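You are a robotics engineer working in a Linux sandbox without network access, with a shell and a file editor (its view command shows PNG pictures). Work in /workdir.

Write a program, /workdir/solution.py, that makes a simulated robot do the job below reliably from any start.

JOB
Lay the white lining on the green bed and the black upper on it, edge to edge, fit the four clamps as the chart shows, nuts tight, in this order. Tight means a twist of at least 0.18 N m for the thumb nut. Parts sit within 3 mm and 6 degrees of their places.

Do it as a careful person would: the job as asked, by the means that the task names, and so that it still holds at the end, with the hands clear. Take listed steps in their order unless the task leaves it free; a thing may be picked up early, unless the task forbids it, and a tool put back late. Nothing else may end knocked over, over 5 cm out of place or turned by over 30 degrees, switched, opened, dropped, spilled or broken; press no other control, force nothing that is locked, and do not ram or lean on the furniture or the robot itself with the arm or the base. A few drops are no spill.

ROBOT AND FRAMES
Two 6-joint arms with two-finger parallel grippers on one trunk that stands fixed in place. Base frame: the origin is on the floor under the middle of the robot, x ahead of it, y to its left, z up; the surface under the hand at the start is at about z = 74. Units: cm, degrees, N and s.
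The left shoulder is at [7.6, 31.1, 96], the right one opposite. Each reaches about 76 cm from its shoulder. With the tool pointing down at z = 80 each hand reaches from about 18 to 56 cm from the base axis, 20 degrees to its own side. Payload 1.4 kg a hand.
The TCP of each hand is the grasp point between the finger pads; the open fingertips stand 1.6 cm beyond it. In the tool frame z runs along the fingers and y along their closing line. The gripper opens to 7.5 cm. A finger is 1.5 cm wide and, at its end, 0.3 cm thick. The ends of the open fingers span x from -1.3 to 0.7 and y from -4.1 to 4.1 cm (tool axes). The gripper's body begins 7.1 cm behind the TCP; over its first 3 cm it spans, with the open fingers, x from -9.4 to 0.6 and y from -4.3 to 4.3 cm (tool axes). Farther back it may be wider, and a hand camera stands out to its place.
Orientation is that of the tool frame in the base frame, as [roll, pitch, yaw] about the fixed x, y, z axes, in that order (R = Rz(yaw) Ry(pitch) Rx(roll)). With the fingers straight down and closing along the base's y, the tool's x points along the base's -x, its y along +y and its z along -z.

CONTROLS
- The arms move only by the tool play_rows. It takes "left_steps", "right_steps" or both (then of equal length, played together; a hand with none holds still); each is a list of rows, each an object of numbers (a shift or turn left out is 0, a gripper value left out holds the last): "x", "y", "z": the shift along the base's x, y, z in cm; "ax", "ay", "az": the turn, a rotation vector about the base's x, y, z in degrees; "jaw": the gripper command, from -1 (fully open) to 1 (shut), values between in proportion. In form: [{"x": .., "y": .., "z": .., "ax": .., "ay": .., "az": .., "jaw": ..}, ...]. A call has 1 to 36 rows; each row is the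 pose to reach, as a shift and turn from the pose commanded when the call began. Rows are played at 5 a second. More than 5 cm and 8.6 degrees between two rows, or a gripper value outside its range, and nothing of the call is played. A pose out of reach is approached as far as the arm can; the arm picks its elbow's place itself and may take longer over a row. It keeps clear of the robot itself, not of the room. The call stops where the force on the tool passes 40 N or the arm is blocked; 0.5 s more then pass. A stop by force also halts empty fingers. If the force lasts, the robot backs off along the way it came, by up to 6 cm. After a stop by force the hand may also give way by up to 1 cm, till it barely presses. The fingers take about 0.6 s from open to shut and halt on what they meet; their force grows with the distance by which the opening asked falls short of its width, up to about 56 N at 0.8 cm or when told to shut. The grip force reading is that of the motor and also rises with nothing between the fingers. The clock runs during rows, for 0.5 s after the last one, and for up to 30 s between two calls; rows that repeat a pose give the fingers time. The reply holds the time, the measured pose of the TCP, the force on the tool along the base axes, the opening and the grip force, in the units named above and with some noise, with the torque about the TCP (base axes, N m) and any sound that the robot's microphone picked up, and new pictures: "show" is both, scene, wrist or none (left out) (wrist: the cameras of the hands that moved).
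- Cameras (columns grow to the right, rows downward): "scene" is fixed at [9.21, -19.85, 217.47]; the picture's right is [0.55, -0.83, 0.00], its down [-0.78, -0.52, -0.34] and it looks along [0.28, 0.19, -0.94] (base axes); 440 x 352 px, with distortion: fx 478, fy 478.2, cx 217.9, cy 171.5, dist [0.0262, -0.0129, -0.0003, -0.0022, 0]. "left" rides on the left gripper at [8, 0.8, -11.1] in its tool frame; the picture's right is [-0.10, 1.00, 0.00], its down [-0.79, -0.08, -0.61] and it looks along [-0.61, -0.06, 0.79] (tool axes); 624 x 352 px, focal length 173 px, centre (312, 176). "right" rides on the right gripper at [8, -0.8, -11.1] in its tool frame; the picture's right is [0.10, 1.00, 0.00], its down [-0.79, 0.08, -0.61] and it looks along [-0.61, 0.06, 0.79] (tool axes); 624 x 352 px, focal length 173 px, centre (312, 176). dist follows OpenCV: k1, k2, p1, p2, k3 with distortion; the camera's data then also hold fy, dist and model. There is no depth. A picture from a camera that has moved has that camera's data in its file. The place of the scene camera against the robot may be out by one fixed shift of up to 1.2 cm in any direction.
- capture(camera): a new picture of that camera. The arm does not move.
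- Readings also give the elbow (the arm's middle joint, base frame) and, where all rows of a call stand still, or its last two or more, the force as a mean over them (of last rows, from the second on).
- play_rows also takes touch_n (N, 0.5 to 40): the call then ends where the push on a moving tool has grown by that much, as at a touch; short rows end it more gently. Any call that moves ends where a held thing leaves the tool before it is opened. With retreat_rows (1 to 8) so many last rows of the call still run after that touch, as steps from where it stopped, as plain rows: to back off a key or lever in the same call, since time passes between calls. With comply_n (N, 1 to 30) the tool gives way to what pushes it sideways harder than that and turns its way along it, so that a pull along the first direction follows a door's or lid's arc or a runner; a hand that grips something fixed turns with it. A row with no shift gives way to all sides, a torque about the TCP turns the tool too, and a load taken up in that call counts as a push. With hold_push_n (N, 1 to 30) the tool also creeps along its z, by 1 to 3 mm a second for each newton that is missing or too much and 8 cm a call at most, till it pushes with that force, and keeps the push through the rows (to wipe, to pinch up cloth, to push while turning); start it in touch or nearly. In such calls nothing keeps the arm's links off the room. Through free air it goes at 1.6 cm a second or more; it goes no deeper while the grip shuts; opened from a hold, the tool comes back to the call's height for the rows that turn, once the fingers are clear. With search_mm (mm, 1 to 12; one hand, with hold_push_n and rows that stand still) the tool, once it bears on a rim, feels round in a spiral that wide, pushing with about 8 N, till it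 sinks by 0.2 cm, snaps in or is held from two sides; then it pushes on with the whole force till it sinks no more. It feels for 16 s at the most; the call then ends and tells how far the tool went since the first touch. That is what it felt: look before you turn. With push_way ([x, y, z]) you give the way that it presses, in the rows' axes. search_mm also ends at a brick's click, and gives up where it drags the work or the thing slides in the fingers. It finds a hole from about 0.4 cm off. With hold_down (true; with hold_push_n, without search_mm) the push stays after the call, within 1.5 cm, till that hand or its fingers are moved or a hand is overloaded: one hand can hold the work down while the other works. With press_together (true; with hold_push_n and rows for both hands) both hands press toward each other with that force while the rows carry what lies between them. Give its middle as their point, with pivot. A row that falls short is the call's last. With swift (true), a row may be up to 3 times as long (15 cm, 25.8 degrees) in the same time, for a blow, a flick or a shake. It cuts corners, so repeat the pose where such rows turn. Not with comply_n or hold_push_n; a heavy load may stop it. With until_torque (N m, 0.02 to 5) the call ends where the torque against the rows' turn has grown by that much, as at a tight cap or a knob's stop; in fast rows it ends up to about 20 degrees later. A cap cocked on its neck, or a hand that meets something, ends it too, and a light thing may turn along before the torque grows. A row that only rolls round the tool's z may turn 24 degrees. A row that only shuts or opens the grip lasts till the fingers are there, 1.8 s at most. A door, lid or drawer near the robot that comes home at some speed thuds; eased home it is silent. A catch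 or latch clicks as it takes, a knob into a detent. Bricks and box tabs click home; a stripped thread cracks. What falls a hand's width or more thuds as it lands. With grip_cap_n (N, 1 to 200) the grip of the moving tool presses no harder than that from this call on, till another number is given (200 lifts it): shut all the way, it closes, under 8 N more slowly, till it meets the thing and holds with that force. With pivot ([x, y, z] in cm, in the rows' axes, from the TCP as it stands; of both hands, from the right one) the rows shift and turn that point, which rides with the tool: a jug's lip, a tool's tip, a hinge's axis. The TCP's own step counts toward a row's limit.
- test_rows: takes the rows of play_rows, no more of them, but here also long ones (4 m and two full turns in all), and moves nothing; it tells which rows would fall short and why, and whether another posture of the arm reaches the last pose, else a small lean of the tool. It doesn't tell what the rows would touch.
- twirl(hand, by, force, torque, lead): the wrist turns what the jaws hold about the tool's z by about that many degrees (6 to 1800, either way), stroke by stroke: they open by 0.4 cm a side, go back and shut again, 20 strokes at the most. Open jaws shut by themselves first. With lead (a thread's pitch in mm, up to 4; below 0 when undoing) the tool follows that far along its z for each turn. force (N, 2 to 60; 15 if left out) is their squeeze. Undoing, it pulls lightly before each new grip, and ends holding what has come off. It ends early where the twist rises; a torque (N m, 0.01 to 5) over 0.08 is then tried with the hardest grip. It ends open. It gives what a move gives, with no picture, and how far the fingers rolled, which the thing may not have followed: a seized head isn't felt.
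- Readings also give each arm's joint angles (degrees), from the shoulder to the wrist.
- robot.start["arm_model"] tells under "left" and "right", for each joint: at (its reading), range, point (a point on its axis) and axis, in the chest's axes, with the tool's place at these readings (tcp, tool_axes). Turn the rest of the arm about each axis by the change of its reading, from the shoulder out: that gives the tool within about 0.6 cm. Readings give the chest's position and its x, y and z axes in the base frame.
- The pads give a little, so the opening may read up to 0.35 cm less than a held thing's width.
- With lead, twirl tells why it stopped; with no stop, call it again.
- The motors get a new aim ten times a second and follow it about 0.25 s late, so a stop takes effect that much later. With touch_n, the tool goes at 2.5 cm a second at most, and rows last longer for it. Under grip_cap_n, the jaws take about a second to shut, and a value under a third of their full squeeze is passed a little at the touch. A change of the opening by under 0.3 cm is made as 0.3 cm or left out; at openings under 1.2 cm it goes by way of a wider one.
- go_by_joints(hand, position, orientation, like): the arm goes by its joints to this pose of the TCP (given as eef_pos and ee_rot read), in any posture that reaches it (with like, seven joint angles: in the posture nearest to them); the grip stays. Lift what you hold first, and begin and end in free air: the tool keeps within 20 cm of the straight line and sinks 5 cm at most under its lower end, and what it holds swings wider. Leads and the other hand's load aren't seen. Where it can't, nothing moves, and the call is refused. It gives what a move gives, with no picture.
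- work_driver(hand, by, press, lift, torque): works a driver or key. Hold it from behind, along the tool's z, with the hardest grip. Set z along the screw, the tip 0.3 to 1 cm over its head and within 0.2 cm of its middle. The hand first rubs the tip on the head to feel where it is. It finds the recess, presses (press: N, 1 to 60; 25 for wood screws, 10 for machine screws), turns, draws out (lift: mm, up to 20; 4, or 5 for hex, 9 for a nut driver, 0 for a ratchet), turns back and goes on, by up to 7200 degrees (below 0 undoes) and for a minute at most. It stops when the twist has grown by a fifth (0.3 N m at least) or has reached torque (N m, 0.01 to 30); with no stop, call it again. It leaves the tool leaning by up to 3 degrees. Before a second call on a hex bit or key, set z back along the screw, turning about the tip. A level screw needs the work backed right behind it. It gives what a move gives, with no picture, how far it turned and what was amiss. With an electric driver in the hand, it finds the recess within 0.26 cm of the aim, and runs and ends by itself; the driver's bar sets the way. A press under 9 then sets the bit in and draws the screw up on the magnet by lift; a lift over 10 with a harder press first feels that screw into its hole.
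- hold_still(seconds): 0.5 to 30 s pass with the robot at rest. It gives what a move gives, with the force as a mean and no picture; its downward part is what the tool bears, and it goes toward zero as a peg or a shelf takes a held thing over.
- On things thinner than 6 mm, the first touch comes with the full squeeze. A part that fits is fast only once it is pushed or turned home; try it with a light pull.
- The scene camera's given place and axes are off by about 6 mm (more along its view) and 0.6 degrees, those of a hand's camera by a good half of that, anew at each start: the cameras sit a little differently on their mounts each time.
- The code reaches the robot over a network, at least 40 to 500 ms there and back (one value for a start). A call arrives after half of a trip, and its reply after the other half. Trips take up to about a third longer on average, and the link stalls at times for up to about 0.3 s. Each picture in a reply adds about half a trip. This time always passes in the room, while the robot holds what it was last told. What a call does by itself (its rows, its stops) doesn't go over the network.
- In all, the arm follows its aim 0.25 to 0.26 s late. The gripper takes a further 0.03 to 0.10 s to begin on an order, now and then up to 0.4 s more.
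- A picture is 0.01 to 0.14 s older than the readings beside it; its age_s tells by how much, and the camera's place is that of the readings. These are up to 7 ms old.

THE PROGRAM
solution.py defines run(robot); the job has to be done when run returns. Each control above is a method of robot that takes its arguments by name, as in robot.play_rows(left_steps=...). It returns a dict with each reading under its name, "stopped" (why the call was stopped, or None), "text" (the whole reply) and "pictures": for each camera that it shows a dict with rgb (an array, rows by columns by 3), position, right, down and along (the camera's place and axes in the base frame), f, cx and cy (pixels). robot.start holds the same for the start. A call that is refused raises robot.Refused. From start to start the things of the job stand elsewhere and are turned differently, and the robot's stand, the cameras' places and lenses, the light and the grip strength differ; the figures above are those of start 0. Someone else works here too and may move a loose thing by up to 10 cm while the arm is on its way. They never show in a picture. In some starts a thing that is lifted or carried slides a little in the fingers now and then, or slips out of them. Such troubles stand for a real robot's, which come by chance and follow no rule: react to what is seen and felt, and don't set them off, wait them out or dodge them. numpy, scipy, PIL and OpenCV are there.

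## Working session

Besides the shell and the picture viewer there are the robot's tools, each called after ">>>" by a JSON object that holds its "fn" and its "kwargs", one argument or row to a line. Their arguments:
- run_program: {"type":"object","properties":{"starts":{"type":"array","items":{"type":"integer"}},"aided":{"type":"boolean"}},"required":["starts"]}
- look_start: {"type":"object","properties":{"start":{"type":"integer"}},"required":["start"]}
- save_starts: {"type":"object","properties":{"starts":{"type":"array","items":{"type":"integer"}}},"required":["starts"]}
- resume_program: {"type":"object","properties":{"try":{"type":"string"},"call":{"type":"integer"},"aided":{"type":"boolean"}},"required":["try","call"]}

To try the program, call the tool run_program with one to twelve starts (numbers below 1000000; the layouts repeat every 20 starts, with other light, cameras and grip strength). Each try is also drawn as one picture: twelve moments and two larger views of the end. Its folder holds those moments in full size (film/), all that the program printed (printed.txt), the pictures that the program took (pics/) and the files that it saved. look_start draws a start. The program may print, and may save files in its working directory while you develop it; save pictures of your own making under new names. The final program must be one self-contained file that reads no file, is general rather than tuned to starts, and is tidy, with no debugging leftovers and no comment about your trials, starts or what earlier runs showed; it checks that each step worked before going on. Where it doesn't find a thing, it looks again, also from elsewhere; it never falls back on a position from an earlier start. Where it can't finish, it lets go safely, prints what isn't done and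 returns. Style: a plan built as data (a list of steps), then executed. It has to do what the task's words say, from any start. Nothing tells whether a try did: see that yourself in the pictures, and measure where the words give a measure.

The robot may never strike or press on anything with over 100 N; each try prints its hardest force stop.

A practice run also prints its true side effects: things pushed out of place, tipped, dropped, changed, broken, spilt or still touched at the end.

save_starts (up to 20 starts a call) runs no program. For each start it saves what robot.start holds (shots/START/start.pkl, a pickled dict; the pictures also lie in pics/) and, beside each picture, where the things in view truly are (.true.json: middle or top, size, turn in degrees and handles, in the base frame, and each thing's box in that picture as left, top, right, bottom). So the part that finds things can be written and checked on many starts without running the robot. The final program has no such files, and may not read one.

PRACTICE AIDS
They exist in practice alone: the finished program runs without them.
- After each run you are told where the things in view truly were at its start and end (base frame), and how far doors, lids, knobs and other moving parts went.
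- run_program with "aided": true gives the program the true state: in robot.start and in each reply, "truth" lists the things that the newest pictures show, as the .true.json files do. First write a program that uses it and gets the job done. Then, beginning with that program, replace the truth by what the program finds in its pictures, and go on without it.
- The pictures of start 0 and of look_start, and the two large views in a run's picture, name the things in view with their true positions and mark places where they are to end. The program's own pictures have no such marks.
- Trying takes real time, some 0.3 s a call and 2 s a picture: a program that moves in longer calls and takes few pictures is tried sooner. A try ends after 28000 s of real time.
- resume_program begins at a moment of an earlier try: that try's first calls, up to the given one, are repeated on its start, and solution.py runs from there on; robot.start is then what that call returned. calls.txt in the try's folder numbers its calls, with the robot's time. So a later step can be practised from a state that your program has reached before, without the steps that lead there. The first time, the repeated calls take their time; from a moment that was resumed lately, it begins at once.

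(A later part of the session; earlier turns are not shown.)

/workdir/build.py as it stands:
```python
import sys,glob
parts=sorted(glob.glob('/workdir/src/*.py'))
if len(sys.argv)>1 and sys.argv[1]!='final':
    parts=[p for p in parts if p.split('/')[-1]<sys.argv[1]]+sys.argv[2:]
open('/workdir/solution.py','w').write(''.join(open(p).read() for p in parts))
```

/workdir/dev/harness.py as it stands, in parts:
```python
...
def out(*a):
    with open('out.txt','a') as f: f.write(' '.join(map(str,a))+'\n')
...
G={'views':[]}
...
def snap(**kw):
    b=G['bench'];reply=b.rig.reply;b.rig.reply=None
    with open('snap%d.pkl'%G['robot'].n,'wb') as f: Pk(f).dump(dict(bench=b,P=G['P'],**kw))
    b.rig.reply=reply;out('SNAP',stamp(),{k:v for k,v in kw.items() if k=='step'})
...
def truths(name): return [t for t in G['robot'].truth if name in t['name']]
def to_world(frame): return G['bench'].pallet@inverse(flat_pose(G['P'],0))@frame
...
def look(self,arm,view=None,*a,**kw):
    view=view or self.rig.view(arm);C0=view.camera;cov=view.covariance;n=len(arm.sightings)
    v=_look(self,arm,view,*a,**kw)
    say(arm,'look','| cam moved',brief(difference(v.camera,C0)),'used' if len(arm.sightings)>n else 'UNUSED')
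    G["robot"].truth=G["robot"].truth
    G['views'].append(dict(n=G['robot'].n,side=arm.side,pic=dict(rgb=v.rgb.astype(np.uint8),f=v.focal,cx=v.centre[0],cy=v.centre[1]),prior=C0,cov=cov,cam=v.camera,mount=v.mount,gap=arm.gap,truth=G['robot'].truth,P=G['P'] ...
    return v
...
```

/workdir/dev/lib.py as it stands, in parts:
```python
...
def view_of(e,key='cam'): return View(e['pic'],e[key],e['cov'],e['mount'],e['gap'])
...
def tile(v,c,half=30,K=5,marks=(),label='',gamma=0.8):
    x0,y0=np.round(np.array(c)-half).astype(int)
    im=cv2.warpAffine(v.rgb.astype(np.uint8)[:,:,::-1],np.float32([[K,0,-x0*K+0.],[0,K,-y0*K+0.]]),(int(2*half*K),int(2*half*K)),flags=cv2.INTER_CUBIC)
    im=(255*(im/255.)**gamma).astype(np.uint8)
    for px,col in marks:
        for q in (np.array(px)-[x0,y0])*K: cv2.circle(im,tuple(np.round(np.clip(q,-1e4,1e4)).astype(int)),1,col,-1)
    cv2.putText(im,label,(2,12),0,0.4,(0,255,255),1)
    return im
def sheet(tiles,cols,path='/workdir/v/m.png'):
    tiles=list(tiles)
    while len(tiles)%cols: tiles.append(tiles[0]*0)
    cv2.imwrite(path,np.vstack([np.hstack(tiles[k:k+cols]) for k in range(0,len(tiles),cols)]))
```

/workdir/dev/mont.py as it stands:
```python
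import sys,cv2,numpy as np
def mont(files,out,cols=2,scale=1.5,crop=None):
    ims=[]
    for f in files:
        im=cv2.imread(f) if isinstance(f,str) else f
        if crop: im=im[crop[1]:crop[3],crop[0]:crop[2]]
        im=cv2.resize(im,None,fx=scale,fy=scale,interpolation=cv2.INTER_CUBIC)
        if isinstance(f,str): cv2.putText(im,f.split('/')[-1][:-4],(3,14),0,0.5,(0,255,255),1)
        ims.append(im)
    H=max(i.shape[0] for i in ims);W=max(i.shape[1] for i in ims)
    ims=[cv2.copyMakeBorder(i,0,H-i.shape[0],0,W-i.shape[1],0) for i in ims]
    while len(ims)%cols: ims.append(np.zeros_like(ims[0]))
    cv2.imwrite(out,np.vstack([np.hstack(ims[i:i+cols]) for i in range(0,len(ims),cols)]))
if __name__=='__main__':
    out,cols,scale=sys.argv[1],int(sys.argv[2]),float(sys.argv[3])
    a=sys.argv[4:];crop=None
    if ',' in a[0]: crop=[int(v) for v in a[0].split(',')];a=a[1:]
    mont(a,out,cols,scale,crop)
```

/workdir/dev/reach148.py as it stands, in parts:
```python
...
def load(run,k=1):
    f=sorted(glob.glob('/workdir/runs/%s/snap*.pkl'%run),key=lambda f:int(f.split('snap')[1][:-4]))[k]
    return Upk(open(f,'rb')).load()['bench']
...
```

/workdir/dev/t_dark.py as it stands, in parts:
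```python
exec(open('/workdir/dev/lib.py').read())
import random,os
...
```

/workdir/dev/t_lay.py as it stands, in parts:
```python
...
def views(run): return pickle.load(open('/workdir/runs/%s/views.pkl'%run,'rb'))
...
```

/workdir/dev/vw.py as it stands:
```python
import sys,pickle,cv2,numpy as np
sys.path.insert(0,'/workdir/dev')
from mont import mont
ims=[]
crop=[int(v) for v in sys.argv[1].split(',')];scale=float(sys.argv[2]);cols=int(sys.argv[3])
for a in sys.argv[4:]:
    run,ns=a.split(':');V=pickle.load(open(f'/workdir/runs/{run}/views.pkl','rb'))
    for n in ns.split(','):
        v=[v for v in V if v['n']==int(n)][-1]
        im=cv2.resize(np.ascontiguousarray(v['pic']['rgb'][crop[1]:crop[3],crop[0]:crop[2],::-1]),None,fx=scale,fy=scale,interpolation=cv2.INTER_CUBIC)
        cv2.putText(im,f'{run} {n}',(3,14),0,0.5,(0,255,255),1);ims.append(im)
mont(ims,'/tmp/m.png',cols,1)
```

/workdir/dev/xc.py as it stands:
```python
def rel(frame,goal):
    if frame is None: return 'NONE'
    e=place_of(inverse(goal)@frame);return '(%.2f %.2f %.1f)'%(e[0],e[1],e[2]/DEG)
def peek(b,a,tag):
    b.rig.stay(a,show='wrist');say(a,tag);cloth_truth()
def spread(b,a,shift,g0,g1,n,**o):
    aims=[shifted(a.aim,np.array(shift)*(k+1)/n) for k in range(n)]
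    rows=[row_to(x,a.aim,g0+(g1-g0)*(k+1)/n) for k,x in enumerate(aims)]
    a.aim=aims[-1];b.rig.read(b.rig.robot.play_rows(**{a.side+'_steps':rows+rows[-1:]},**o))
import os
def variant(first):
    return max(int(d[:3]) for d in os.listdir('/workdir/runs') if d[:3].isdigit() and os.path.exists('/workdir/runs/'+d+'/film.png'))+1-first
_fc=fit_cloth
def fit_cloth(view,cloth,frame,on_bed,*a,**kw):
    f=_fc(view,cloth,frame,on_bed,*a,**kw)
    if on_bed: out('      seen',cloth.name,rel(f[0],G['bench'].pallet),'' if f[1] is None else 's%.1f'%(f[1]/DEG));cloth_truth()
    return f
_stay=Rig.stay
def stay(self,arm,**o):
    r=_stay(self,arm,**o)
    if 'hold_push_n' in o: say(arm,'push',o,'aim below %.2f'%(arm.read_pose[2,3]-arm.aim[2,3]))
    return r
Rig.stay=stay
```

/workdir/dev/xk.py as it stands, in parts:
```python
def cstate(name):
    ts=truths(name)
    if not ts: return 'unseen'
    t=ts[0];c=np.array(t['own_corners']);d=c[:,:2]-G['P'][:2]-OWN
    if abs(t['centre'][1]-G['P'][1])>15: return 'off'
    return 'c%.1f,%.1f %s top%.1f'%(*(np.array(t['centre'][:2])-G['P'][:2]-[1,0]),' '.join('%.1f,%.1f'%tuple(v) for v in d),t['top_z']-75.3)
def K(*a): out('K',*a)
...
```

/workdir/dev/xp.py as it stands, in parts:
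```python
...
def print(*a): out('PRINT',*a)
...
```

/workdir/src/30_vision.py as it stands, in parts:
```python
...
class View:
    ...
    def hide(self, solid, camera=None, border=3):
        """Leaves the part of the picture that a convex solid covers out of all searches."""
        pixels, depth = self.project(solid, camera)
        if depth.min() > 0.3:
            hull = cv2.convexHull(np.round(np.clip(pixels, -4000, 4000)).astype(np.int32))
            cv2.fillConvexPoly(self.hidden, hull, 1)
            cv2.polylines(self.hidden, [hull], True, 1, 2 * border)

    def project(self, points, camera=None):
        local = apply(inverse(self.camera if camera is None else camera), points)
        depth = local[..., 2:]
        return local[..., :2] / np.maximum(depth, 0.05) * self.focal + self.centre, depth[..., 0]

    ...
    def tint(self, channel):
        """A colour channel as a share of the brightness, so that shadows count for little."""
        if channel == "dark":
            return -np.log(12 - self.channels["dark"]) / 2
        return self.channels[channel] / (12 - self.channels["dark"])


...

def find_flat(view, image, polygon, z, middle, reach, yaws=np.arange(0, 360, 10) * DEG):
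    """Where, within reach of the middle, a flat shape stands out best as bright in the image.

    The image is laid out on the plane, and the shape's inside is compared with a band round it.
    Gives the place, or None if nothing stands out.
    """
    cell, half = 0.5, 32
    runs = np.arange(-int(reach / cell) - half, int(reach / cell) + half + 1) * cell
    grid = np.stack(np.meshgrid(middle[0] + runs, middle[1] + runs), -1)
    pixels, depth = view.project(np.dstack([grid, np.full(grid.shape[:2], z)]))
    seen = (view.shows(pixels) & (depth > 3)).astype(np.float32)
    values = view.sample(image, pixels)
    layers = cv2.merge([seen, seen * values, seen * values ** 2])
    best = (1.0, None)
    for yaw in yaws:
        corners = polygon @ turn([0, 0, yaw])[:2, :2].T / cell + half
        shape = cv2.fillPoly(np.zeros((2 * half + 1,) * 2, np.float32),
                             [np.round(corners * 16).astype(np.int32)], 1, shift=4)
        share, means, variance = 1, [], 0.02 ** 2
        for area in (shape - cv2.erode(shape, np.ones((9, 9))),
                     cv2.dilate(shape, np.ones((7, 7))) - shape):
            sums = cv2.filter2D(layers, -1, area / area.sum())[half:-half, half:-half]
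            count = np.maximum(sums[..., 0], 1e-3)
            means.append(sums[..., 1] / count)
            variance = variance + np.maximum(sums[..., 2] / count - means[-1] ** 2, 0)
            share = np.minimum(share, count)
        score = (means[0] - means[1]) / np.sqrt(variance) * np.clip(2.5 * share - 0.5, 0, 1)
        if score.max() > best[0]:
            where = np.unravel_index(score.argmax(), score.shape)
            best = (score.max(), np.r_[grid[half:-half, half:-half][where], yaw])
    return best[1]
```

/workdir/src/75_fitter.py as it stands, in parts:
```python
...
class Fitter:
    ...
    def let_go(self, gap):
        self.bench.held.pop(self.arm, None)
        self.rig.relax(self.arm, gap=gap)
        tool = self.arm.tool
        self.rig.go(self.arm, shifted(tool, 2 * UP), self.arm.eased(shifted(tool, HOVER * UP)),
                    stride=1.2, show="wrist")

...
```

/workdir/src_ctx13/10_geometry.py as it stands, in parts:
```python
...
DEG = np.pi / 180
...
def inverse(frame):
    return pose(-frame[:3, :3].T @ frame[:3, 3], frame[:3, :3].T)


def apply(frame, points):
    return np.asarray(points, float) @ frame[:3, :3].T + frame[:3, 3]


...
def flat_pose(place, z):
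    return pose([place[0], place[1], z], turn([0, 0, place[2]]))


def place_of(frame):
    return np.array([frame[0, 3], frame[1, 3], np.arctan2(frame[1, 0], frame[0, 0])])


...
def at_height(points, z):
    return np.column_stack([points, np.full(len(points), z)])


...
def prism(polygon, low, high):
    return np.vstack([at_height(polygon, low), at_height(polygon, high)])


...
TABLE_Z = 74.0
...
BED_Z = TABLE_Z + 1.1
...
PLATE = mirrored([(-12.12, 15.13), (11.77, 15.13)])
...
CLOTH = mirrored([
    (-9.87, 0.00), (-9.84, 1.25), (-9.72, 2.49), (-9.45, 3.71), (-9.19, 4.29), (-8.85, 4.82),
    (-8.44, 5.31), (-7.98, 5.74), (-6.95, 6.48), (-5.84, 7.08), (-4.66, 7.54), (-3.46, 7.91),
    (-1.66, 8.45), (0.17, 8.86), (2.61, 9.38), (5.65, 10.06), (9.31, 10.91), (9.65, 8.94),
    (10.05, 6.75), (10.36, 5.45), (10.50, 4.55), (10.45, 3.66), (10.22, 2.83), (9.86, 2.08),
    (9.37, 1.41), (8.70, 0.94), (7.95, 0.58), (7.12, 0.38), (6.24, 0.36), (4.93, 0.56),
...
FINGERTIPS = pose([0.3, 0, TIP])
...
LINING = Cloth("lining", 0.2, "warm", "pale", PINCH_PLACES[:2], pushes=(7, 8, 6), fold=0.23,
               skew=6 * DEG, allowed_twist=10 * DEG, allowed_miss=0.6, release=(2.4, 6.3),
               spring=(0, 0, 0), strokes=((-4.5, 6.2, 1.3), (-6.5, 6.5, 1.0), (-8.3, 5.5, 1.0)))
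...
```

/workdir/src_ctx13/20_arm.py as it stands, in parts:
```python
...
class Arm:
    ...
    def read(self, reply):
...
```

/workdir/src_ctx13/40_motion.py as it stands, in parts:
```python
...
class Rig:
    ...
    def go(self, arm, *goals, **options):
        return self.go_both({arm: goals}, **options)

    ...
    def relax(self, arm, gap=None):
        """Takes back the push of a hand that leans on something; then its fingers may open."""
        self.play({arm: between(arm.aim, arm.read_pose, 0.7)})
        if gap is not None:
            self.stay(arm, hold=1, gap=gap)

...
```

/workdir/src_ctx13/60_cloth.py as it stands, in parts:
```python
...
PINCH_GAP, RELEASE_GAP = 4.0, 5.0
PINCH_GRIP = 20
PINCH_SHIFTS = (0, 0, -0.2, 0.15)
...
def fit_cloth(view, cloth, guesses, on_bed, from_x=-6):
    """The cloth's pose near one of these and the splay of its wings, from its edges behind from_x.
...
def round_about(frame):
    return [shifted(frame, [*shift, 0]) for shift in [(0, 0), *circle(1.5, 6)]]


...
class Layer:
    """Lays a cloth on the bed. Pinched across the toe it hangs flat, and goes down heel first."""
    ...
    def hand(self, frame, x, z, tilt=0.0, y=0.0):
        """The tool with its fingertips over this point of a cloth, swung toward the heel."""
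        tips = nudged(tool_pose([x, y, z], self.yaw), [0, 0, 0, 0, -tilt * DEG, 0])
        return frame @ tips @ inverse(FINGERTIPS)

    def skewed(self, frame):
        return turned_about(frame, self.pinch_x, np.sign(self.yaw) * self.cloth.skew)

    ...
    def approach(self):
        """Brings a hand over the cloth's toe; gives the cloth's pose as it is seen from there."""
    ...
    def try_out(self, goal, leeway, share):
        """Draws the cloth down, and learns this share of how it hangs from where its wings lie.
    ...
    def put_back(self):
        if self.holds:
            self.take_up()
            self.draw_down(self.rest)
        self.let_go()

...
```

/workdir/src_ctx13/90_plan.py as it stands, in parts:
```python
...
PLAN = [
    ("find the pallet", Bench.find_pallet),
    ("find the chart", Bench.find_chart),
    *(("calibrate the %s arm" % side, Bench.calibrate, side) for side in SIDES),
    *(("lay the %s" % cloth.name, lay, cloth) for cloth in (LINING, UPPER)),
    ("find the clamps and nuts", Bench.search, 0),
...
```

```bash
cd /workdir; cat > dev/x32.py <<'E'
WALL=1300
def heel_yaw(s,frame):
    ts=truths(s.cloth.name)
    if not ts: return 'unseen'
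    c=np.array(ts[0]['own_corners']);d=c[1]-c[0]
    F=to_world(flat_pose([*((c[0]+c[1])/2)[:2],np.arctan2(d[1],d[0])-np.pi/2],0))
    e=place_of(inverse(frame)@F);return '%.0f(%.1f,%.1f,w%.1f)'%(e[2]/DEG,e[0]-9.3,e[1],np.hypot(*d[:2]))
def wings(s,frame):
    view=s.bench.look(s.arm,pressing=True)
    G['views'][-1].update(frame=frame,px=s.pinch_x,cloth=s.cloth.name)
def pinch(self, frame, push, leeway=1.0):
    f0=frame
    arm, x, frame = self.arm, self.pinch_x, self.skewed(frame)
    self.offset = np.zeros(3)
    self.rig.go(arm, self.hand(frame, x, 3), self.hand(frame, x, 0.6), gap=PINCH_GAP)
    self.rig.stay(arm, hold=7, hold_push_n=push)
    self.pinch_y = (inverse(frame) @ arm.tool @ FINGERTIPS)[1, 3]
    self.rig.stay(arm, hold=1, hold_push_n=push, gap=0, grip_cap_n=PINCH_GRIP)
    if self.holds:
        self.rig.go(arm, self.hand(frame, x, 2), self.hand(frame, x + 1, 4, 5), stride=1.5,show='wrist')
        wings(self,frame)
    K('\nK \\n\nK #%d x%.1f p%d y%.1f g%.2f H%s'%(G['robot'].n,x,push,self.pinch_y,arm.gap,heel_yaw(self,frame)))
    if not self.holds or arm.gap < self.cloth.fold - 0.1 * (leeway - 1):
        self.rig.relax(arm)
        self.let_go();K('THIN')
        return False
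    self.rig.go(arm, self.hand(frame, x + 5, 10, 20), self.way_back[0])
    return self.holds
Layer.pinch=pinch
def experiment(b,st):
    if st.get('step',-1)<0:
        for name,action,*a in PLAN[:4]: action(b,*a)
        snap(step=3)
    s=Layer(b,LINING)
    for attempt in range(14):
        s.shift = PINCH_SHIFTS[attempt % len(PINCH_SHIFTS)]
        frame = s.approach()
        if not s.pinch(frame, s.cloth.pushes[attempt % 3], 1): continue
        s.try_out(frame,1,0.9);s.put_back()
E
cat > dev/tw.sh <<'E'
#!/bin/bash
for d in /workdir/runs/$1*; do echo "== ${d##*start}"; grep "^K \|Trouble:\|Error" $d/out.txt | sed 's/^K //' | tr '\n' ' ' | sed 's/\\n/\n/g; s/BACK//g; s/T([^)]*)/T/g; s/  */ /g'; echo; done
E
chmod +x dev/tw.sh; python3 build.py 99 dev/harness.py dev/xc.py dev/xp.py dev/xk.py dev/x32.py
```

```text
(no output)
```

>>> {"fn": "run_program", "kwargs": {
  "starts": [219,113,133,106,134,137],
  "aided": true
}}

```text
start 219: the program ran to its end; ended at 320 s after 126 calls; force stops 0; side effects: none; picture: runs/080_start219/film.png
truly, at the start (base frame, cm): junior lining middle [30.2, 36.0, 74.1], its own corners [[38.5, 25.1, 74.1], [38.5, 46.9, 74.1], [20.4, 40.8, 74.1], [20.4, 31.2, 74.1]], 100% lying open; junior upper middle [30.2, -27.0, 74.2], its own corners [[38.5, -37.9, 74.2], [38.5, -16.1, 74.2], [20.4, -22.2, 74.2], [20.4, -31.8, 74.2]], 100% lying open; finger clamp middle [43.6, 27.4, 74.8], turned -140.0 degrees; finger clamp middle [66.9, 32.6, 74.8], turned 85.0 degrees; finger clamp middle [53.2, 32.0, 74.8], turned 73.0 degrees; finger clamp middle [49.8, 16.8, 74.8], turned -128.0 degrees; thumb nut middle [53.4, -37.0, 74.7], turned -170.0 degrees; thumb nut middle [50.0, -4.0, 74.7], turned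 -149.0 degrees; thumb nut middle [43.2, -23.2, 74.7], turned 151.0 degrees; thumb nut middle [49.3, -18.6, 74.7], turned -90.0 degrees; left insole middle [29.4, -48.7, 75.2], turned -90.0 degrees; left midsole middle [29.4, -58.5, 74.7], turned -90.0 degrees; side pad middle [44.5, -48.5, 74.4], turned -90.0 degrees; ball pad middle [44.5, -54.0, 74.4], turned -90.0 degrees; heel cushion middle [44.5, -60.0, 74.4], turned -90.0 degrees; left outsole middle [29.4, -69.0, 74.5], turned -90.0 degrees
truly, at the end (base frame, cm): junior lining middle [33.5, 35.2, 74.8], its own corners [[34.8, 26.2, 74.1], [40.4, 47.4, 74.1], [24.3, 37.4, 74.2], [25.7, 28.7, 74.2]], 93% lying open; junior upper middle [30.2, -27.0, 74.2], its own corners [[38.5, -37.9, 74.2], [38.5, -16.1, 74.2], [20.4, -22.2, 74.2], [20.4, -31.8, 74.2]], 100% lying open; finger clamp middle [43.6, 27.4, 74.8], turned -140.0 degrees; finger clamp middle [66.9, 32.6, 74.8], turned 85.0 degrees; finger clamp middle [53.2, 32.0, 74.8], turned 73.0 degrees; finger clamp middle [49.8, 16.8, 74.8], turned -128.0 degrees; thumb nut middle [53.4, -37.0, 74.7], turned -170.0 degrees; thumb nut middle [50.0, -4.0, 74.7], turned -149.0 degrees; thumb nut middle [43.2, -23.2, 74.7], turned 151.0 degrees; thumb nut middle [49.3, -18.6, 74.7], turned -90.0 degrees; side pad middle [44.5, -48.5, 74.4], turned -90.0 degrees; left insole middle [29.4, -48.7, 75.2], turned -90.0 degrees; ball pad middle [44.5, -54.0, 74.4], turned -90.0 degrees; shank middle [50.7, -54.0, 75.2], turned 0.0 degrees; shank rest middle [50.7, -54.0, 74.5], turned -90.0 degrees; left midsole middle [29.4, -58.5, 74.7], turned -90.0 degrees

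start 113: the program ran to its end; ended at 519 s after 204 calls; force stops 0; side effects: junior lining is still touched; picture: runs/080_start113/film.png
truly, at the start (base frame, cm): junior lining middle [35.2, 31.0, 74.1], its own corners [[43.5, 20.1, 74.1], [43.5, 41.9, 74.1], [25.4, 35.8, 74.1], [25.4, 26.2, 74.1]], 100% lying open; junior upper middle [35.2, -32.0, 74.2], its own corners [[43.5, -42.9, 74.2], [43.5, -21.1, 74.2], [25.4, -27.2, 74.2], [25.4, -36.8, 74.2]], 100% lying open; finger clamp middle [61.6, 16.7, 74.8], turned -113.0 degrees; finger clamp middle [51.9, 17.1, 74.8], turned -1.0 degrees; finger clamp middle [49.8, 39.9, 74.8], turned -165.0 degrees; finger clamp middle [68.2, 36.2, 74.8], turned -120.0 degrees; thumb nut middle [54.5, -29.5, 74.7], turned -25.0 degrees; thumb nut middle [54.3, -3.7, 74.7], turned 148.0 degrees; thumb nut middle [55.3, -11.4, 74.7], turned 120.0 degrees; thumb nut middle [45.9, -21.2, 74.7], turned -119.0 degrees; chart middle [71.9, -9.6, 87.3], turned -92.0 degrees
truly, at the end (base frame, cm): junior lining middle [36.4, 30.2, 76.7], its own corners [[42.9, 18.7, 74.1], [43.1, 41.5, 74.1], [29.2, 33.2, 79.2], [30.0, 27.2, 79.5]], 88% lying open; junior upper middle [35.2, -32.0, 74.2], its own corners [[43.5, -42.9, 74.2], [43.5, -21.1, 74.2], [25.4, -27.2, 74.2], [25.4, -36.8, 74.2]], 100% lying open; finger clamp middle [61.6, 16.7, 74.8], turned -113.0 degrees; finger clamp middle [51.9, 17.1, 74.8], turned -1.0 degrees; finger clamp middle [49.9, 39.9, 74.8], turned -165.0 degrees; finger clamp middle [68.2, 36.2, 74.8], turned -120.0 degrees; thumb nut middle [54.5, -29.5, 74.7], turned -25.0 degrees; thumb nut middle [54.3, -3.7, 74.7], turned 148.0 degrees; thumb nut middle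 [55.3, -11.4, 74.7], turned 120.0 degrees; thumb nut middle [45.9, -21.2, 74.7], turned -119.0 degrees; left insole middle [34.3, -53.7, 75.2], turned -90.0 degrees; left midsole middle [34.3, -63.5, 74.7], turned -90.0 degrees; side pad middle [49.5, -53.5, 74.4], turned -90.0 degrees; heel cushion middle [49.5, -65.0, 74.4], turned -90.0 degrees; left outsole middle [34.3, -74.0, 74.5], turned -90.0 degrees; shank middle [55.7, -59.0, 75.2], turned 0.0 degrees

start 133: the program ran to its end; ended at 574 s after 198 calls; force stops 0; side effects: none; picture: runs/080_start133/film.png
truly, at the start (base frame, cm): junior lining middle [35.2, 31.0, 74.1], its own corners [[43.5, 20.1, 74.1], [43.5, 41.9, 74.1], [25.4, 35.8, 74.1], [25.4, 26.2, 74.1]], 100% lying open; junior upper middle [35.2, -32.0, 74.2], its own corners [[43.5, -42.9, 74.2], [43.5, -21.1, 74.2], [25.4, -27.2, 74.2], [25.4, -36.8, 74.2]], 100% lying open; finger clamp middle [61.6, 16.7, 74.8], turned -113.0 degrees; finger clamp middle [51.9, 17.1, 74.8], turned -1.0 degrees; finger clamp middle [49.8, 39.9, 74.8], turned -165.0 degrees; finger clamp middle [68.2, 36.2, 74.8], turned -119.0 degrees; thumb nut middle [54.5, -29.5, 74.7], turned -25.0 degrees; thumb nut middle [54.3, -3.7, 74.7], turned 148.0 degrees; thumb nut middle [55.3, -11.3, 74.7], turned 120.0 degrees; thumb nut middle [45.9, -21.2, 74.7], turned -119.0 degrees; chart middle [71.9, -9.6, 87.3], turned -92.0 degrees
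truly, at the end (base frame, cm): junior lining middle [35.5, 29.8, 74.2], its own corners [[43.3, 18.5, 74.1], [43.5, 41.2, 74.1], [26.1, 33.7, 74.1], [26.3, 25.2, 75.0]], 100% lying open; junior upper middle [35.2, -32.0, 74.2], its own corners [[43.5, -42.9, 74.2], [43.5, -21.1, 74.2], [25.4, -27.2, 74.2], [25.4, -36.8, 74.2]], 100% lying open; finger clamp middle [61.6, 16.7, 74.8], turned -113.0 degrees; finger clamp middle [51.9, 17.1, 74.8], turned -1.0 degrees; finger clamp middle [49.8, 39.9, 74.8], turned -165.0 degrees; finger clamp middle [68.2, 36.2, 74.8], turned -119.0 degrees; thumb nut middle [54.5, -29.5, 74.7], turned -25.0 degrees; thumb nut middle [54.3, -3.7, 74.7], turned 148.0 degrees; thumb nut middle [55.3, -11.3, 74.7], turned 120.0 degrees; thumb nut middle [45.9, -21.2, 74.7], turned -119.0 degrees; left insole middle [34.4, -53.6, 75.2], turned -90.0 degrees; left midsole middle [34.4, -63.4, 74.7], turned -90.0 degrees; side pad middle [49.5, -53.5, 74.4], turned -90.0 degrees; ball pad middle [49.5, -59.0, 74.4], turned -90.0 degrees; heel cushion middle [49.5, -65.0, 74.4], turned -90.0 degrees; left outsole middle [34.4, -73.9, 74.5], turned -90.0 degrees

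start 106: the program ran to its end; ended at 453 s after 178 calls; force stops 0; side effects: none; picture: runs/080_start106/film.png
truly, at the start (base frame, cm): junior lining middle [35.2, 31.0, 74.1], its own corners [[43.5, 20.1, 74.1], [43.5, 41.9, 74.1], [25.4, 35.8, 74.1], [25.4, 26.2, 74.1]], 100% lying open; junior upper middle [35.2, -32.0, 74.2], its own corners [[43.5, -42.9, 74.2], [43.5, -21.1, 74.2], [25.4, -27.2, 74.2], [25.4, -36.8, 74.2]], 100% lying open; finger clamp middle [54.3, 26.6, 74.8], turned 153.0 degrees; finger clamp middle [56.5, 4.0, 74.8], turned 73.0 degrees; finger clamp middle [48.0, 29.6, 74.8], turned -98.0 degrees; finger clamp middle [58.1, 13.2, 74.8], turned 94.0 degrees; thumb nut middle [62.1, -36.5, 74.7], turned -95.0 degrees; thumb nut middle [54.3, -10.9, 74.7], turned -20.0 degrees; thumb nut middle [58.5, -28.2, 74.7], turned 129.0 degrees; thumb nut middle [53.5, -28.3, 74.7], turned -175.0 degrees; left insole middle [34.3, -53.7, 75.2], turned -90.0 degrees; left midsole middle [34.3, -63.5, 74.7], turned -90.0 degrees; side pad middle [49.5, -53.5, 74.4], turned -90.0 degrees; ball pad middle [49.5, -59.0, 74.4], turned -90.0 degrees; left outsole middle [34.3, -74.0, 74.5], turned -90.0 degrees; heel cushion middle [49.5, -65.0, 74.4], turned -90.0 degrees
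truly, at the end (base frame, cm): junior lining middle [37.1, 29.4, 74.7], its own corners [[44.5, 18.0, 74.1], [37.1, 33.3, 74.1], [28.7, 34.8, 74.1], [27.9, 26.9, 74.4]], 93% lying open; junior upper middle [35.2, -32.0, 74.2], its own corners [[43.5, -42.9, 74.2], [43.5, -21.1, 74.2], [25.4, -27.2, 74.2], [25.4, -36.8, 74.2]], 100% lying open; finger clamp middle [54.3, 26.6, 74.8], turned 153.0 degrees; finger clamp middle [56.5, 4.0, 74.8], turned 73.0 degrees; finger clamp middle [48.0, 29.6, 74.8], turned -98.0 degrees; finger clamp middle [58.1, 13.2, 74.8], turned 94.0 degrees; thumb nut middle [62.1, -36.5, 74.7], turned -95.0 degrees; thumb nut middle [54.3, -10.9, 74.7], turned -20.0 degrees; thumb nut middle [58.5, -28.2, 74.7], turned 129.0 degrees; thumb nut middle [53.5, -28.3, 74.7], turned -175.0 degrees; left insole middle [34.3, -53.7, 75.2], turned -90.0 degrees; side pad middle [49.5, -53.5, 74.4], turned -90.0 degrees; ball pad middle [49.5, -59.0, 74.4], turned -90.0 degrees; shank middle [55.7, -59.0, 75.2], turned 0.0 degrees; shank rest middle [55.7, -59.0, 74.5], turned -90.0 degrees; left midsole middle [34.3, -63.5, 74.7], turned -90.0 degrees

start 134: the program ran to its end; ended at 542 s after 216 calls; force stops 0; side effects: junior lining is still touched; picture: runs/080_start134/film.png
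truly, at the start (base frame, cm): junior lining middle [30.2, 31.0, 74.1], its own corners [[38.5, 20.1, 74.1], [38.5, 41.9, 74.1], [20.4, 35.8, 74.1], [20.4, 26.2, 74.1]], 100% lying open; junior upper middle [30.2, -32.0, 74.2], its own corners [[38.5, -42.9, 74.2], [38.5, -21.1, 74.2], [20.4, -27.2, 74.2], [20.4, -36.8, 74.2]], 100% lying open; finger clamp middle [53.9, 24.4, 74.8], turned 5.0 degrees; finger clamp middle [63.4, 24.7, 74.8], turned 124.0 degrees; finger clamp middle [47.5, -5.0, 74.8], turned -3.0 degrees; finger clamp middle [43.9, 25.9, 74.8], turned 118.0 degrees; thumb nut middle [43.0, -45.1, 74.7], turned 62.0 degrees; thumb nut middle [64.4, -31.8, 74.7], turned -97.0 degrees; thumb nut middle [49.1, -33.7, 74.7], turned -24.0 degrees; thumb nut middle [42.2, -22.1, 74.7], turned -128.0 degrees; left insole middle [29.3, -53.7, 75.2], turned -90.0 degrees; insole rest middle [29.3, -53.7, 74.5], turned -90.0 degrees; chart middle [64.8, -2.9, 87.3], turned -82.0 degrees; side pad middle [44.5, -53.5, 74.4], turned -90.0 degrees
truly, at the end (base frame, cm): junior lining middle [30.1, 30.0, 76.9], its own corners [[33.0, 17.0, 74.1], [38.5, 40.3, 74.1], [25.2, 34.7, 78.6], [24.3, 29.5, 80.0]], 84% lying open; junior upper middle [30.2, -32.0, 74.2], its own corners [[38.5, -42.9, 74.2], [38.5, -21.1, 74.2], [20.4, -27.2, 74.2], [20.4, -36.8, 74.2]], 100% lying open; finger clamp middle [53.9, 24.4, 74.8], turned 5.0 degrees; finger clamp middle [63.4, 24.7, 74.8], turned 124.0 degrees; finger clamp middle [47.5, -5.0, 74.8], turned -3.0 degrees; finger clamp middle [43.9, 25.9, 74.8], turned 118.0 degrees; thumb nut middle [43.0, -45.1, 74.7], turned 62.0 degrees; thumb nut middle [64.4, -31.8, 74.7], turned -97.0 degrees; thumb nut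 middle [49.1, -33.7, 74.7], turned -24.0 degrees; thumb nut middle [42.2, -22.1, 74.7], turned -128.0 degrees; left insole middle [29.3, -53.7, 75.2], turned -90.0 degrees; left midsole middle [29.3, -63.5, 74.7], turned -90.0 degrees; side pad middle [44.5, -53.5, 74.4], turned -90.0 degrees; ball pad middle [44.5, -59.0, 74.4], turned -90.0 degrees; heel cushion middle [44.5, -65.0, 74.4], turned -90.0 degrees; shank middle [50.7, -59.0, 75.2], turned 0.0 degrees

start 137: the program ran to its end; ended at 522 s after 204 calls; force stops 0; side effects: junior lining is still touched; picture: runs/080_start137/film.png
truly, at the start (base frame, cm): junior lining middle [35.2, 31.0, 74.1], its own corners [[43.5, 20.1, 74.1], [43.5, 41.9, 74.1], [25.4, 35.8, 74.1], [25.4, 26.2, 74.1]], 100% lying open; junior upper middle [35.2, -32.0, 74.2], its own corners [[43.5, -42.9, 74.2], [43.5, -21.1, 74.2], [25.4, -27.2, 74.2], [25.4, -36.8, 74.2]], 100% lying open; finger clamp middle [50.0, 40.6, 74.8], turned -50.0 degrees; finger clamp middle [59.7, 29.0, 74.8], turned -117.0 degrees; finger clamp middle [49.3, 31.7, 74.8], turned -29.0 degrees; finger clamp middle [52.2, 16.3, 74.8], turned -42.0 degrees; thumb nut middle [64.4, -30.1, 74.7], turned 100.0 degrees; thumb nut middle [47.3, -29.7, 74.7], turned -73.0 degrees; thumb nut middle [52.5, -7.3, 74.7], turned -39.0 degrees; thumb nut middle [49.7, -21.0, 74.7], turned -24.0 degrees; chart middle [69.6, 0.6, 87.3], turned -81.0 degrees
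truly, at the end (base frame, cm): junior lining middle [43.8, 29.6, 83.9], its own corners [[44.8, 20.6, 76.6], [40.7, 34.2, 74.2], [39.8, 31.1, 88.3], [41.2, 27.9, 89.2]], 31% lying open; junior upper middle [35.2, -32.0, 74.2], its own corners [[43.5, -42.9, 74.2], [43.5, -21.1, 74.2], [25.4, -27.2, 74.2], [25.4, -36.8, 74.2]], 100% lying open; finger clamp middle [50.0, 40.6, 74.8], turned -50.0 degrees; finger clamp middle [59.7, 29.0, 74.8], turned -117.0 degrees; finger clamp middle [49.3, 31.7, 74.8], turned -29.0 degrees; finger clamp middle [52.2, 16.3, 74.8], turned -42.0 degrees; thumb nut middle [64.4, -30.1, 74.7], turned 100.0 degrees; thumb nut middle [52.5, -7.3, 74.7], turned -39.0 degrees; thumb nut middle [49.7, -21.0, 74.7], turned -24.0 degrees; left insole middle [34.3, -53.7, 75.2], turned -90.0 degrees; left midsole middle [34.3, -63.5, 74.7], turned -90.0 degrees; side pad middle [49.5, -53.5, 74.4], turned -90.0 degrees; left outsole middle [34.3, -74.0, 74.5], turned -90.0 degrees; shank middle [55.7, -59.0, 75.2], turned 0.0 degrees; shank rest middle [55.7, -59.0, 74.5], turned -90.0 degrees; chart middle [69.6, 0.6, 87.3], turned -81.0 degrees
```

```bash
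cd /workdir; dev/tw.sh 080
```

```text
== 106
 
 #23 x-6.3 p7 y0.1 g0.27 H-3(-2.2,-0.7,w21.3) T t-5 s1.2 
 #41 x-6.3 p8 y0.2 g0.26 H-2(-1.9,-0.6,w21.5) T t-4 s1.2 
 #59 x-6.5 p6 y0.2 g0.26 H-1(-1.9,-0.3,w21.4) T t-2 s1.2 
 #76 x-6.1 p7 y0.1 g0.26 H-0(-1.7,0.0,w21.4) T t2 s2.0 
 #93 x-6.3 p8 y0.3 g0.26 H1(-2.0,0.1,w21.6) T t-2 s1.2 
 #110 x-6.3 p6 y0.3 g0.29 H-5(-1.7,-1.3,w21.3) T t-12 s1.2! 
 #128 x-6.5 p7 y0.2 g0.27 H1(-2.7,0.1,w22.9) T t-7 s1.2 
 #146 x-6.1 p8 y0.1 g0.27 H-3(-1.6,-0.6,w21.8) T t-15 s-0.8! 
 #163 x-6.3 p6 y0.1 g0.32 H1(-2.4,0.2,w22.5) Tnone <run_path>.Trouble: the lining isn't in sight 
== 113
 
 #23 x-6.3 p7 y0.0 g0.28 H-4(-2.0,-0.7,w21.3) T t-5 s1.2 
 #41 x-6.3 p8 y0.3 g0.25 H-2(-2.0,-0.3,w21.1) T t-4 s1.2 
 #57 x-6.5 p6 y-0.2 g0.25 H-4(-2.1,-0.8,w21.3) T t-4 s1.2 
 #74 x-6.1 p7 y0.1 g0.25 H-1(-1.7,-0.2,w21.6) T t-3 s1.2 
 #91 x-6.3 p8 y0.1 g0.25 H-1(-1.8,-0.2,w21.6) T t-5 s1.2 
 #109 x-6.3 p6 y0.3 g0.28 H-5(-1.6,-1.2,w21.5) T t-7 s1.2 
 #126 x-6.5 p7 y0.0 g0.31 H3(-2.5,0.7,w22.4) T t1 s1.6 
 #143 x-6.1 p8 y0.1 g0.25 H-3(-1.5,-0.9,w21.6) T t-7 s1.2 
 #161 x-6.3 p6 y0.1 g0.25 H-6(-1.9,-1.3,w21.5) T t-9 s0.8 
 #179 x-6.3 p7 y0.2 g0.25 H-5(-1.7,-1.2,w21.7) T t-8 s0.8 
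 #196 x-6.5 p8 y0.1 g0.28 H-5(-1.8,-1.0,w21.2) T t-6 s0.8 if time.time()-s.t0>globals().get('WALL',4200): raise RuntimeError('wall') RuntimeError: wall 
== 133
 
 #23 x-6.3 p7 y-0.0 g0.28 H-3(-2.1,-0.7,w21.7) T t-5 s1.6 
 #39 x-6.3 p8 y0.2 g0.25 H-3(-1.8,-0.7,w21.4) T t-5 s1.6 
 #56 x-6.5 p6 y-0.1 g0.25 H-4(-2.2,-0.7,w21.5) T t-5 s1.2 
 #73 x-6.1 p7 y-0.3 g0.25 H-4(-2.1,-0.8,w22.0) T t-6 s1.6 
 #91 x-6.3 p8 y-0.1 g0.28 H-3(-2.7,-0.5,w23.0) T t-2 s2.4 
 #109 x-6.3 p6 y-0.0 g0.20 H-24(-2.6,-6.2,w22.2) THIN 
 #120 x-6.5 p7 y-0.2 g0.25 H2(-1.5,0.0,w21.0) Tnone 
 #136 x-6.1 p8 y-0.2 g1.32 H6(-0.3,1.7,w22.5) THIN 
 #146 x-6.3 p6 y-0.0 g1.26 H6(-0.4,1.7,w22.9) THIN 
 #156 x-6.3 p7 y0.1 g1.26 H7(-0.7,1.7,w22.7) THIN 
 #167 x-6.5 p8 y0.3 g0.28 H1(-2.1,0.5,w21.0) T t-5 s1.2 
 #185 x-6.1 p6 y0.0 g0.25 H-0(-1.9,-0.1,w21.9) T t-4 s2.0 if time.time()-s.t0>globals().get('WALL',4200): raise RuntimeError('wall') RuntimeError: wall 
== 134
 
 #23 x-6.3 p7 y0.2 g0.27 H-2(-2.1,-0.4,w21.4) T t-5 s1.6 
 #40 x-6.3 p8 y0.2 g0.26 H-4(-1.8,-0.8,w21.5) T t-6 s1.6 
 #57 x-6.5 p6 y0.0 g0.26 H-5(-2.0,-0.9,w21.6) T t-6 s1.6 
 #75 x-6.1 p7 y0.3 g0.26 H-1(-1.6,-0.3,w21.7) T t-4 s1.2 
 #91 x-6.3 p8 y0.1 g0.27 H-4(-1.8,-0.7,w21.7) T t-4 s1.6 
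 #107 x-6.3 p6 y0.2 g0.26 H-2(-1.9,-0.5,w22.2) T t-3 s1.6 
 #124 x-6.5 p7 y0.1 g0.29 H-2(-2.3,-0.4,w22.6) T t-2 s2.0 
 #141 x-6.1 p8 y0.3 g0.27 H-4(-1.8,-1.1,w21.8) T t-7 s1.2 
 #158 x-6.3 p6 y-0.0 g0.26 H-4(-2.1,-1.0,w21.6) T t-3 s1.6 
 #174 x-6.3 p7 y-0.1 g0.29 H-1(-3.0,-0.2,w23.3) T t8 s2.0 
 #191 x-6.5 p8 y-0.1 g0.29 H-19(-2.6,-5.4,w20.9) T t-9 s-0.8 
 #209 x-6.1 p6 y0.0 g0.27 H-24(-3.6,-5.9,w21.8) T t-12 s-0.0! if time.time()-s.t0>globals().get('WALL',4200): raise RuntimeError('wall') RuntimeError: wall 
== 137
 
 #23 x-6.3 p7 y-0.1 g0.27 H-3(-2.1,-0.7,w21.4) T t-5 s1.2 
 #41 x-6.3 p8 y0.2 g0.26 H-1(-1.9,-0.4,w21.5) T t-3 s1.2 
 #59 x-6.5 p6 y-0.0 g0.25 H-0(-1.8,-0.4,w21.3) T t-3 s0.8 
 #77 x-6.1 p7 y0.1 g0.26 H-0(-1.6,-0.3,w21.6) Tnone 
 #95 x-6.3 p8 y0.0 g0.26 H-5(-1.9,-1.3,w21.9) T t-9 s2.4 
 #112 x-6.3 p6 y0.1 g0.25 H-3(-1.5,-0.7,w21.4) T t-12 s-0.8! 
 #129 x-6.5 p7 y-0.0 g0.26 H-6(-1.8,-1.1,w22.0) Tnone 
 #147 x-6.1 p8 y0.1 g0.26 H0(-1.2,-0.2,w21.1) Tnone 
 #165 x-6.3 p6 y0.0 g0.29 H-3(-1.8,-0.6,w21.7) Tnone 
 #182 x-6.3 p7 y0.1 g0.26 H-7(-1.5,-1.1,w21.2) Tnone 
 #198 x-6.5 p8 y0.3 g0.29 H-0(-2.8,-0.1,w23.5) T t-11 s2.4! if time.time()-s.t0>globals().get('WALL',4200): raise RuntimeError('wall') RuntimeError: wall 
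== 219
 
 #23 x-5.1 p7 y0.1 g0.27 H-2(-2.1,-0.3,w21.2) T t-3 s0.8 
 #40 x-6.3 p8 y0.0 g0.26 H-2(-1.8,-0.4,w21.2) T t-3 s1.6 
 #58 x-5.3 p6 y0.2 g0.27 H2(-1.5,0.1,w22.0) T t-0 s2.0 
 #76 x-4.9 p7 y0.3 g0.26 H5(-1.5,0.7,w22.0) T t1 s1.6 
 #94 x-5.1 p8 y-0.2 g0.26 H-3(-1.3,-0.8,w21.9) T t-7 s1.6 
 #112 x-6.3 p6 y0.3 g0.27 H5(-1.0,1.2,w22.0) T t5 s-0.8 <run_path>.Trouble: the lining isn't in sight 
```

```bash
cd /workdir; python3 - <<'E'
import pickle
for r in ('137','133','106','219'):
    V=pickle.load(open(f'runs/080_start{r}/views.pkl','rb'));print(r,[(v['n'] if 'frame' not in v else '*%d'%v['n']) for v in V if v['side']=='left'][8:])
E
ls runs/080_start219/pics | grep left.png | tr '\n' ' '
```

```text
137 [17, 19, '*23', 27, 35, 37, '*41', 45, 53, 55, '*59', 63, 71, 73, '*77', 81, 89, 91, '*95', 98, 106, 108, '*112', 116, 123, 125, '*129', 133, 141, 143, '*147', 151, 159, 161, '*165', 168, 176, 178, '*182', 185, 192, 194, '*198', 202]
133 [17, 19, '*23', 26, 33, 35, '*39', 43, 50, 52, '*56', 60, 67, 69, '*73', 77, 85, 87, '*91', 95, 103, 105, '*109', 114, 116, '*120', 123, 131, 133, 141, 143, 151, 153, 161, 163, '*167', 171, 179, 181, '*185', 188, 196, 198]
106 [17, 19, '*23', 27, 35, 37, '*41', 45, 53, 55, '*59', 62, 70, 72, '*76', 79, 87, 89, '*93', 97, 104, 106, '*110', 114, 122, 124, '*128', 132, 140, 142, '*146', 149, 157, 159, '*163', 167, 175, 176, 177, 178]
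219 [17, 19, '*23', 27, 34, 36, '*40', 44, 52, 54, '*58', 62, 70, 72, '*76', 80, 88, 90, '*94', 98, 106, 108, '*112', 116, 123, 124, 125, 126]
000_left.png 001_left.png 002_left.png 005_left.png 007_left.png 008_left.png 010_left.png 011_left.png 013_left.png 024_left.png 027_left.png 033_left.png 038_left.png 042_left.png 047_left.png 050_left.png 056_left.png 061_left.png 066_left.png 071_left.png 074_left.png 079_left.png 084_left.png 089_left.png 094_left.png 096_left.png 101_left.png 106_left.png 111_left.png 115_left.png 118_left.png 123_left.png 127_left.png 132_left.png 136_left.png 139_left.png 144_left.png 148_left.png 151_left.png 156_left.png 157_left.png 158_left.png 159_left.png 
```

```bash
cd /workdir; python3 dev/vw.py 160,0,480,230 1 4 080_start137:77,81,129,133,151,168 080_start133:123,133 080_start106:159,163,167,175 080_start219:108,112,116,123
```

```text
(no output)
```

View /tmp/m.png

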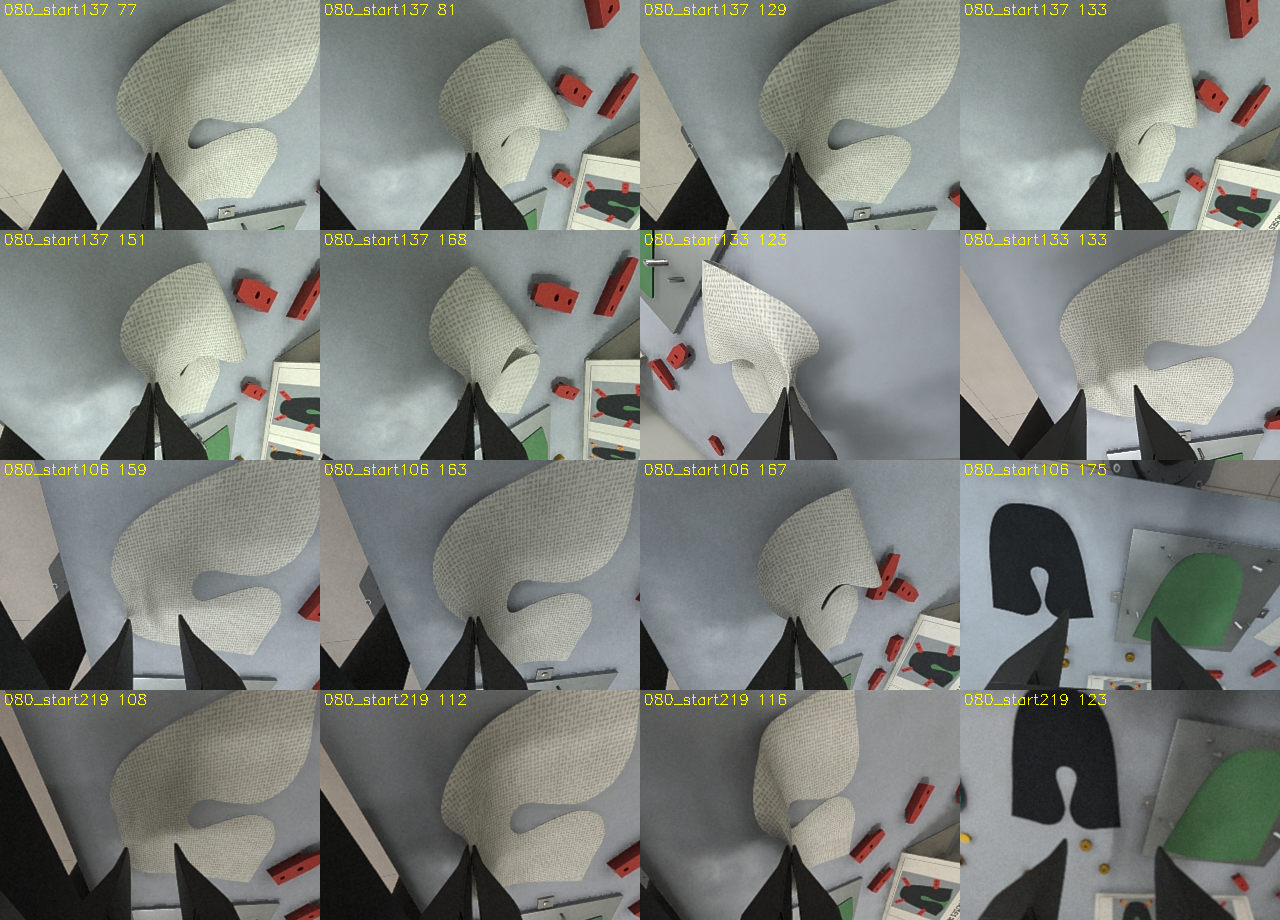

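```bash
cd /workdir; cat > dev/t_lost.py <<'E'
exec(open('/workdir/dev/lib.py').read())
src=open('/workdir/src/30_vision.py').read()
exec(src[src.index('def find_flat'):].replace('best = (1.0, None)','best = (0.0, None)').replace('return best[1]','return best').replace('def find_flat','def find_flat2'))
tiles=[]
for run,ns in (('080_start106',(175,176,177,178,157,140)),('080_start219',(123,124,125,126,106)),('076_start113',None),('076_start133',None)):
    V=pickle.load(open(f'/workdir/runs/{run}/views.pkl','rb'))
    vs=[e for e in V if e['side']=='left']
    vs=[e for e in vs if e['n'] in ns] if ns else vs[-4:]
    for e in vs:
        v=view_of(e);v.hide(apply(e['pallet'],prism(PLATE,TABLE_Z,BED_Z)))
        sc,place=find_flat2(v,v.tint('warm'),CLOTH,TABLE_Z,[38,30],30)
        f=fit_cloth(v,LINING,round_about(flat_pose(place,TABLE_Z)),False)[0] if place is not None else None
        print(run,e['n'],'%.2f'%sc,place[:2],'%.0f'%(place[2]/DEG),None if f is None else place_of(f))
        px=v.project(apply(flat_pose(place,TABLE_Z),at_height(CLOTH,0)))[0]
        c=v.project(np.r_[e['pallet'][:2,3]+[-2,31],74])[0]
        tiles.append(tile(v,c,half=90,K=1.4,marks=[(px,(0,0,255))],label='%s %d %.2f'%(run[-3:],e['n'],sc)))
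sheet(tiles,5,'/tmp/m.png')
E
python3 dev/t_lost.py
```

```text
080_start106 140 1.76 [34.  29.5] 0 [34.23 29.66 -0.03]
080_start106 157 1.88 [33.5 29. ] 10 [33.06 29.18  0.11]
080_start106 175 0.85 [35.5 30. ] 350 [36.35 29.93 -0.14]
080_start106 176 0.78 [51. 58.] 310 None
080_start106 177 0.73 [68. 54.] 270 None
080_start106 178 1.05 [56. 60.] 60 None
080_start219 106 1.68 [30.  35.5] 0 [30.05 35.38 -0.  ]
080_start219 123 0.89 [33.5 36.5] 80 None
080_start219 124 0.70 [61.  59.5] 270 None
080_start219 125 0.82 [31.5 36.5] 340 None
080_start219 126 0.96 [32. 38.] 340 None
076_start113 91 0.91 [41.  30.5] 320 [41.07 31.53 -0.59]
076_start113 92 0.78 [51.  58.5] 310 None
076_start113 93 0.73 [41. 30.] 320 [40.98 30.97 -0.62]
076_start113 94 0.84 [39. 30.] 250 None
076_start133 65 0.83 [36. 31.] 0 [35.78 31.22  0.08]
076_start133 66 0.82 [36. 31.] 0 [36.15 30.59  0.01]
076_start133 67 0.89 [36.  30.5] 10 [35.96 30.85  0.04]
076_start133 68 0.92 [55.5 59.5] 60 None
```

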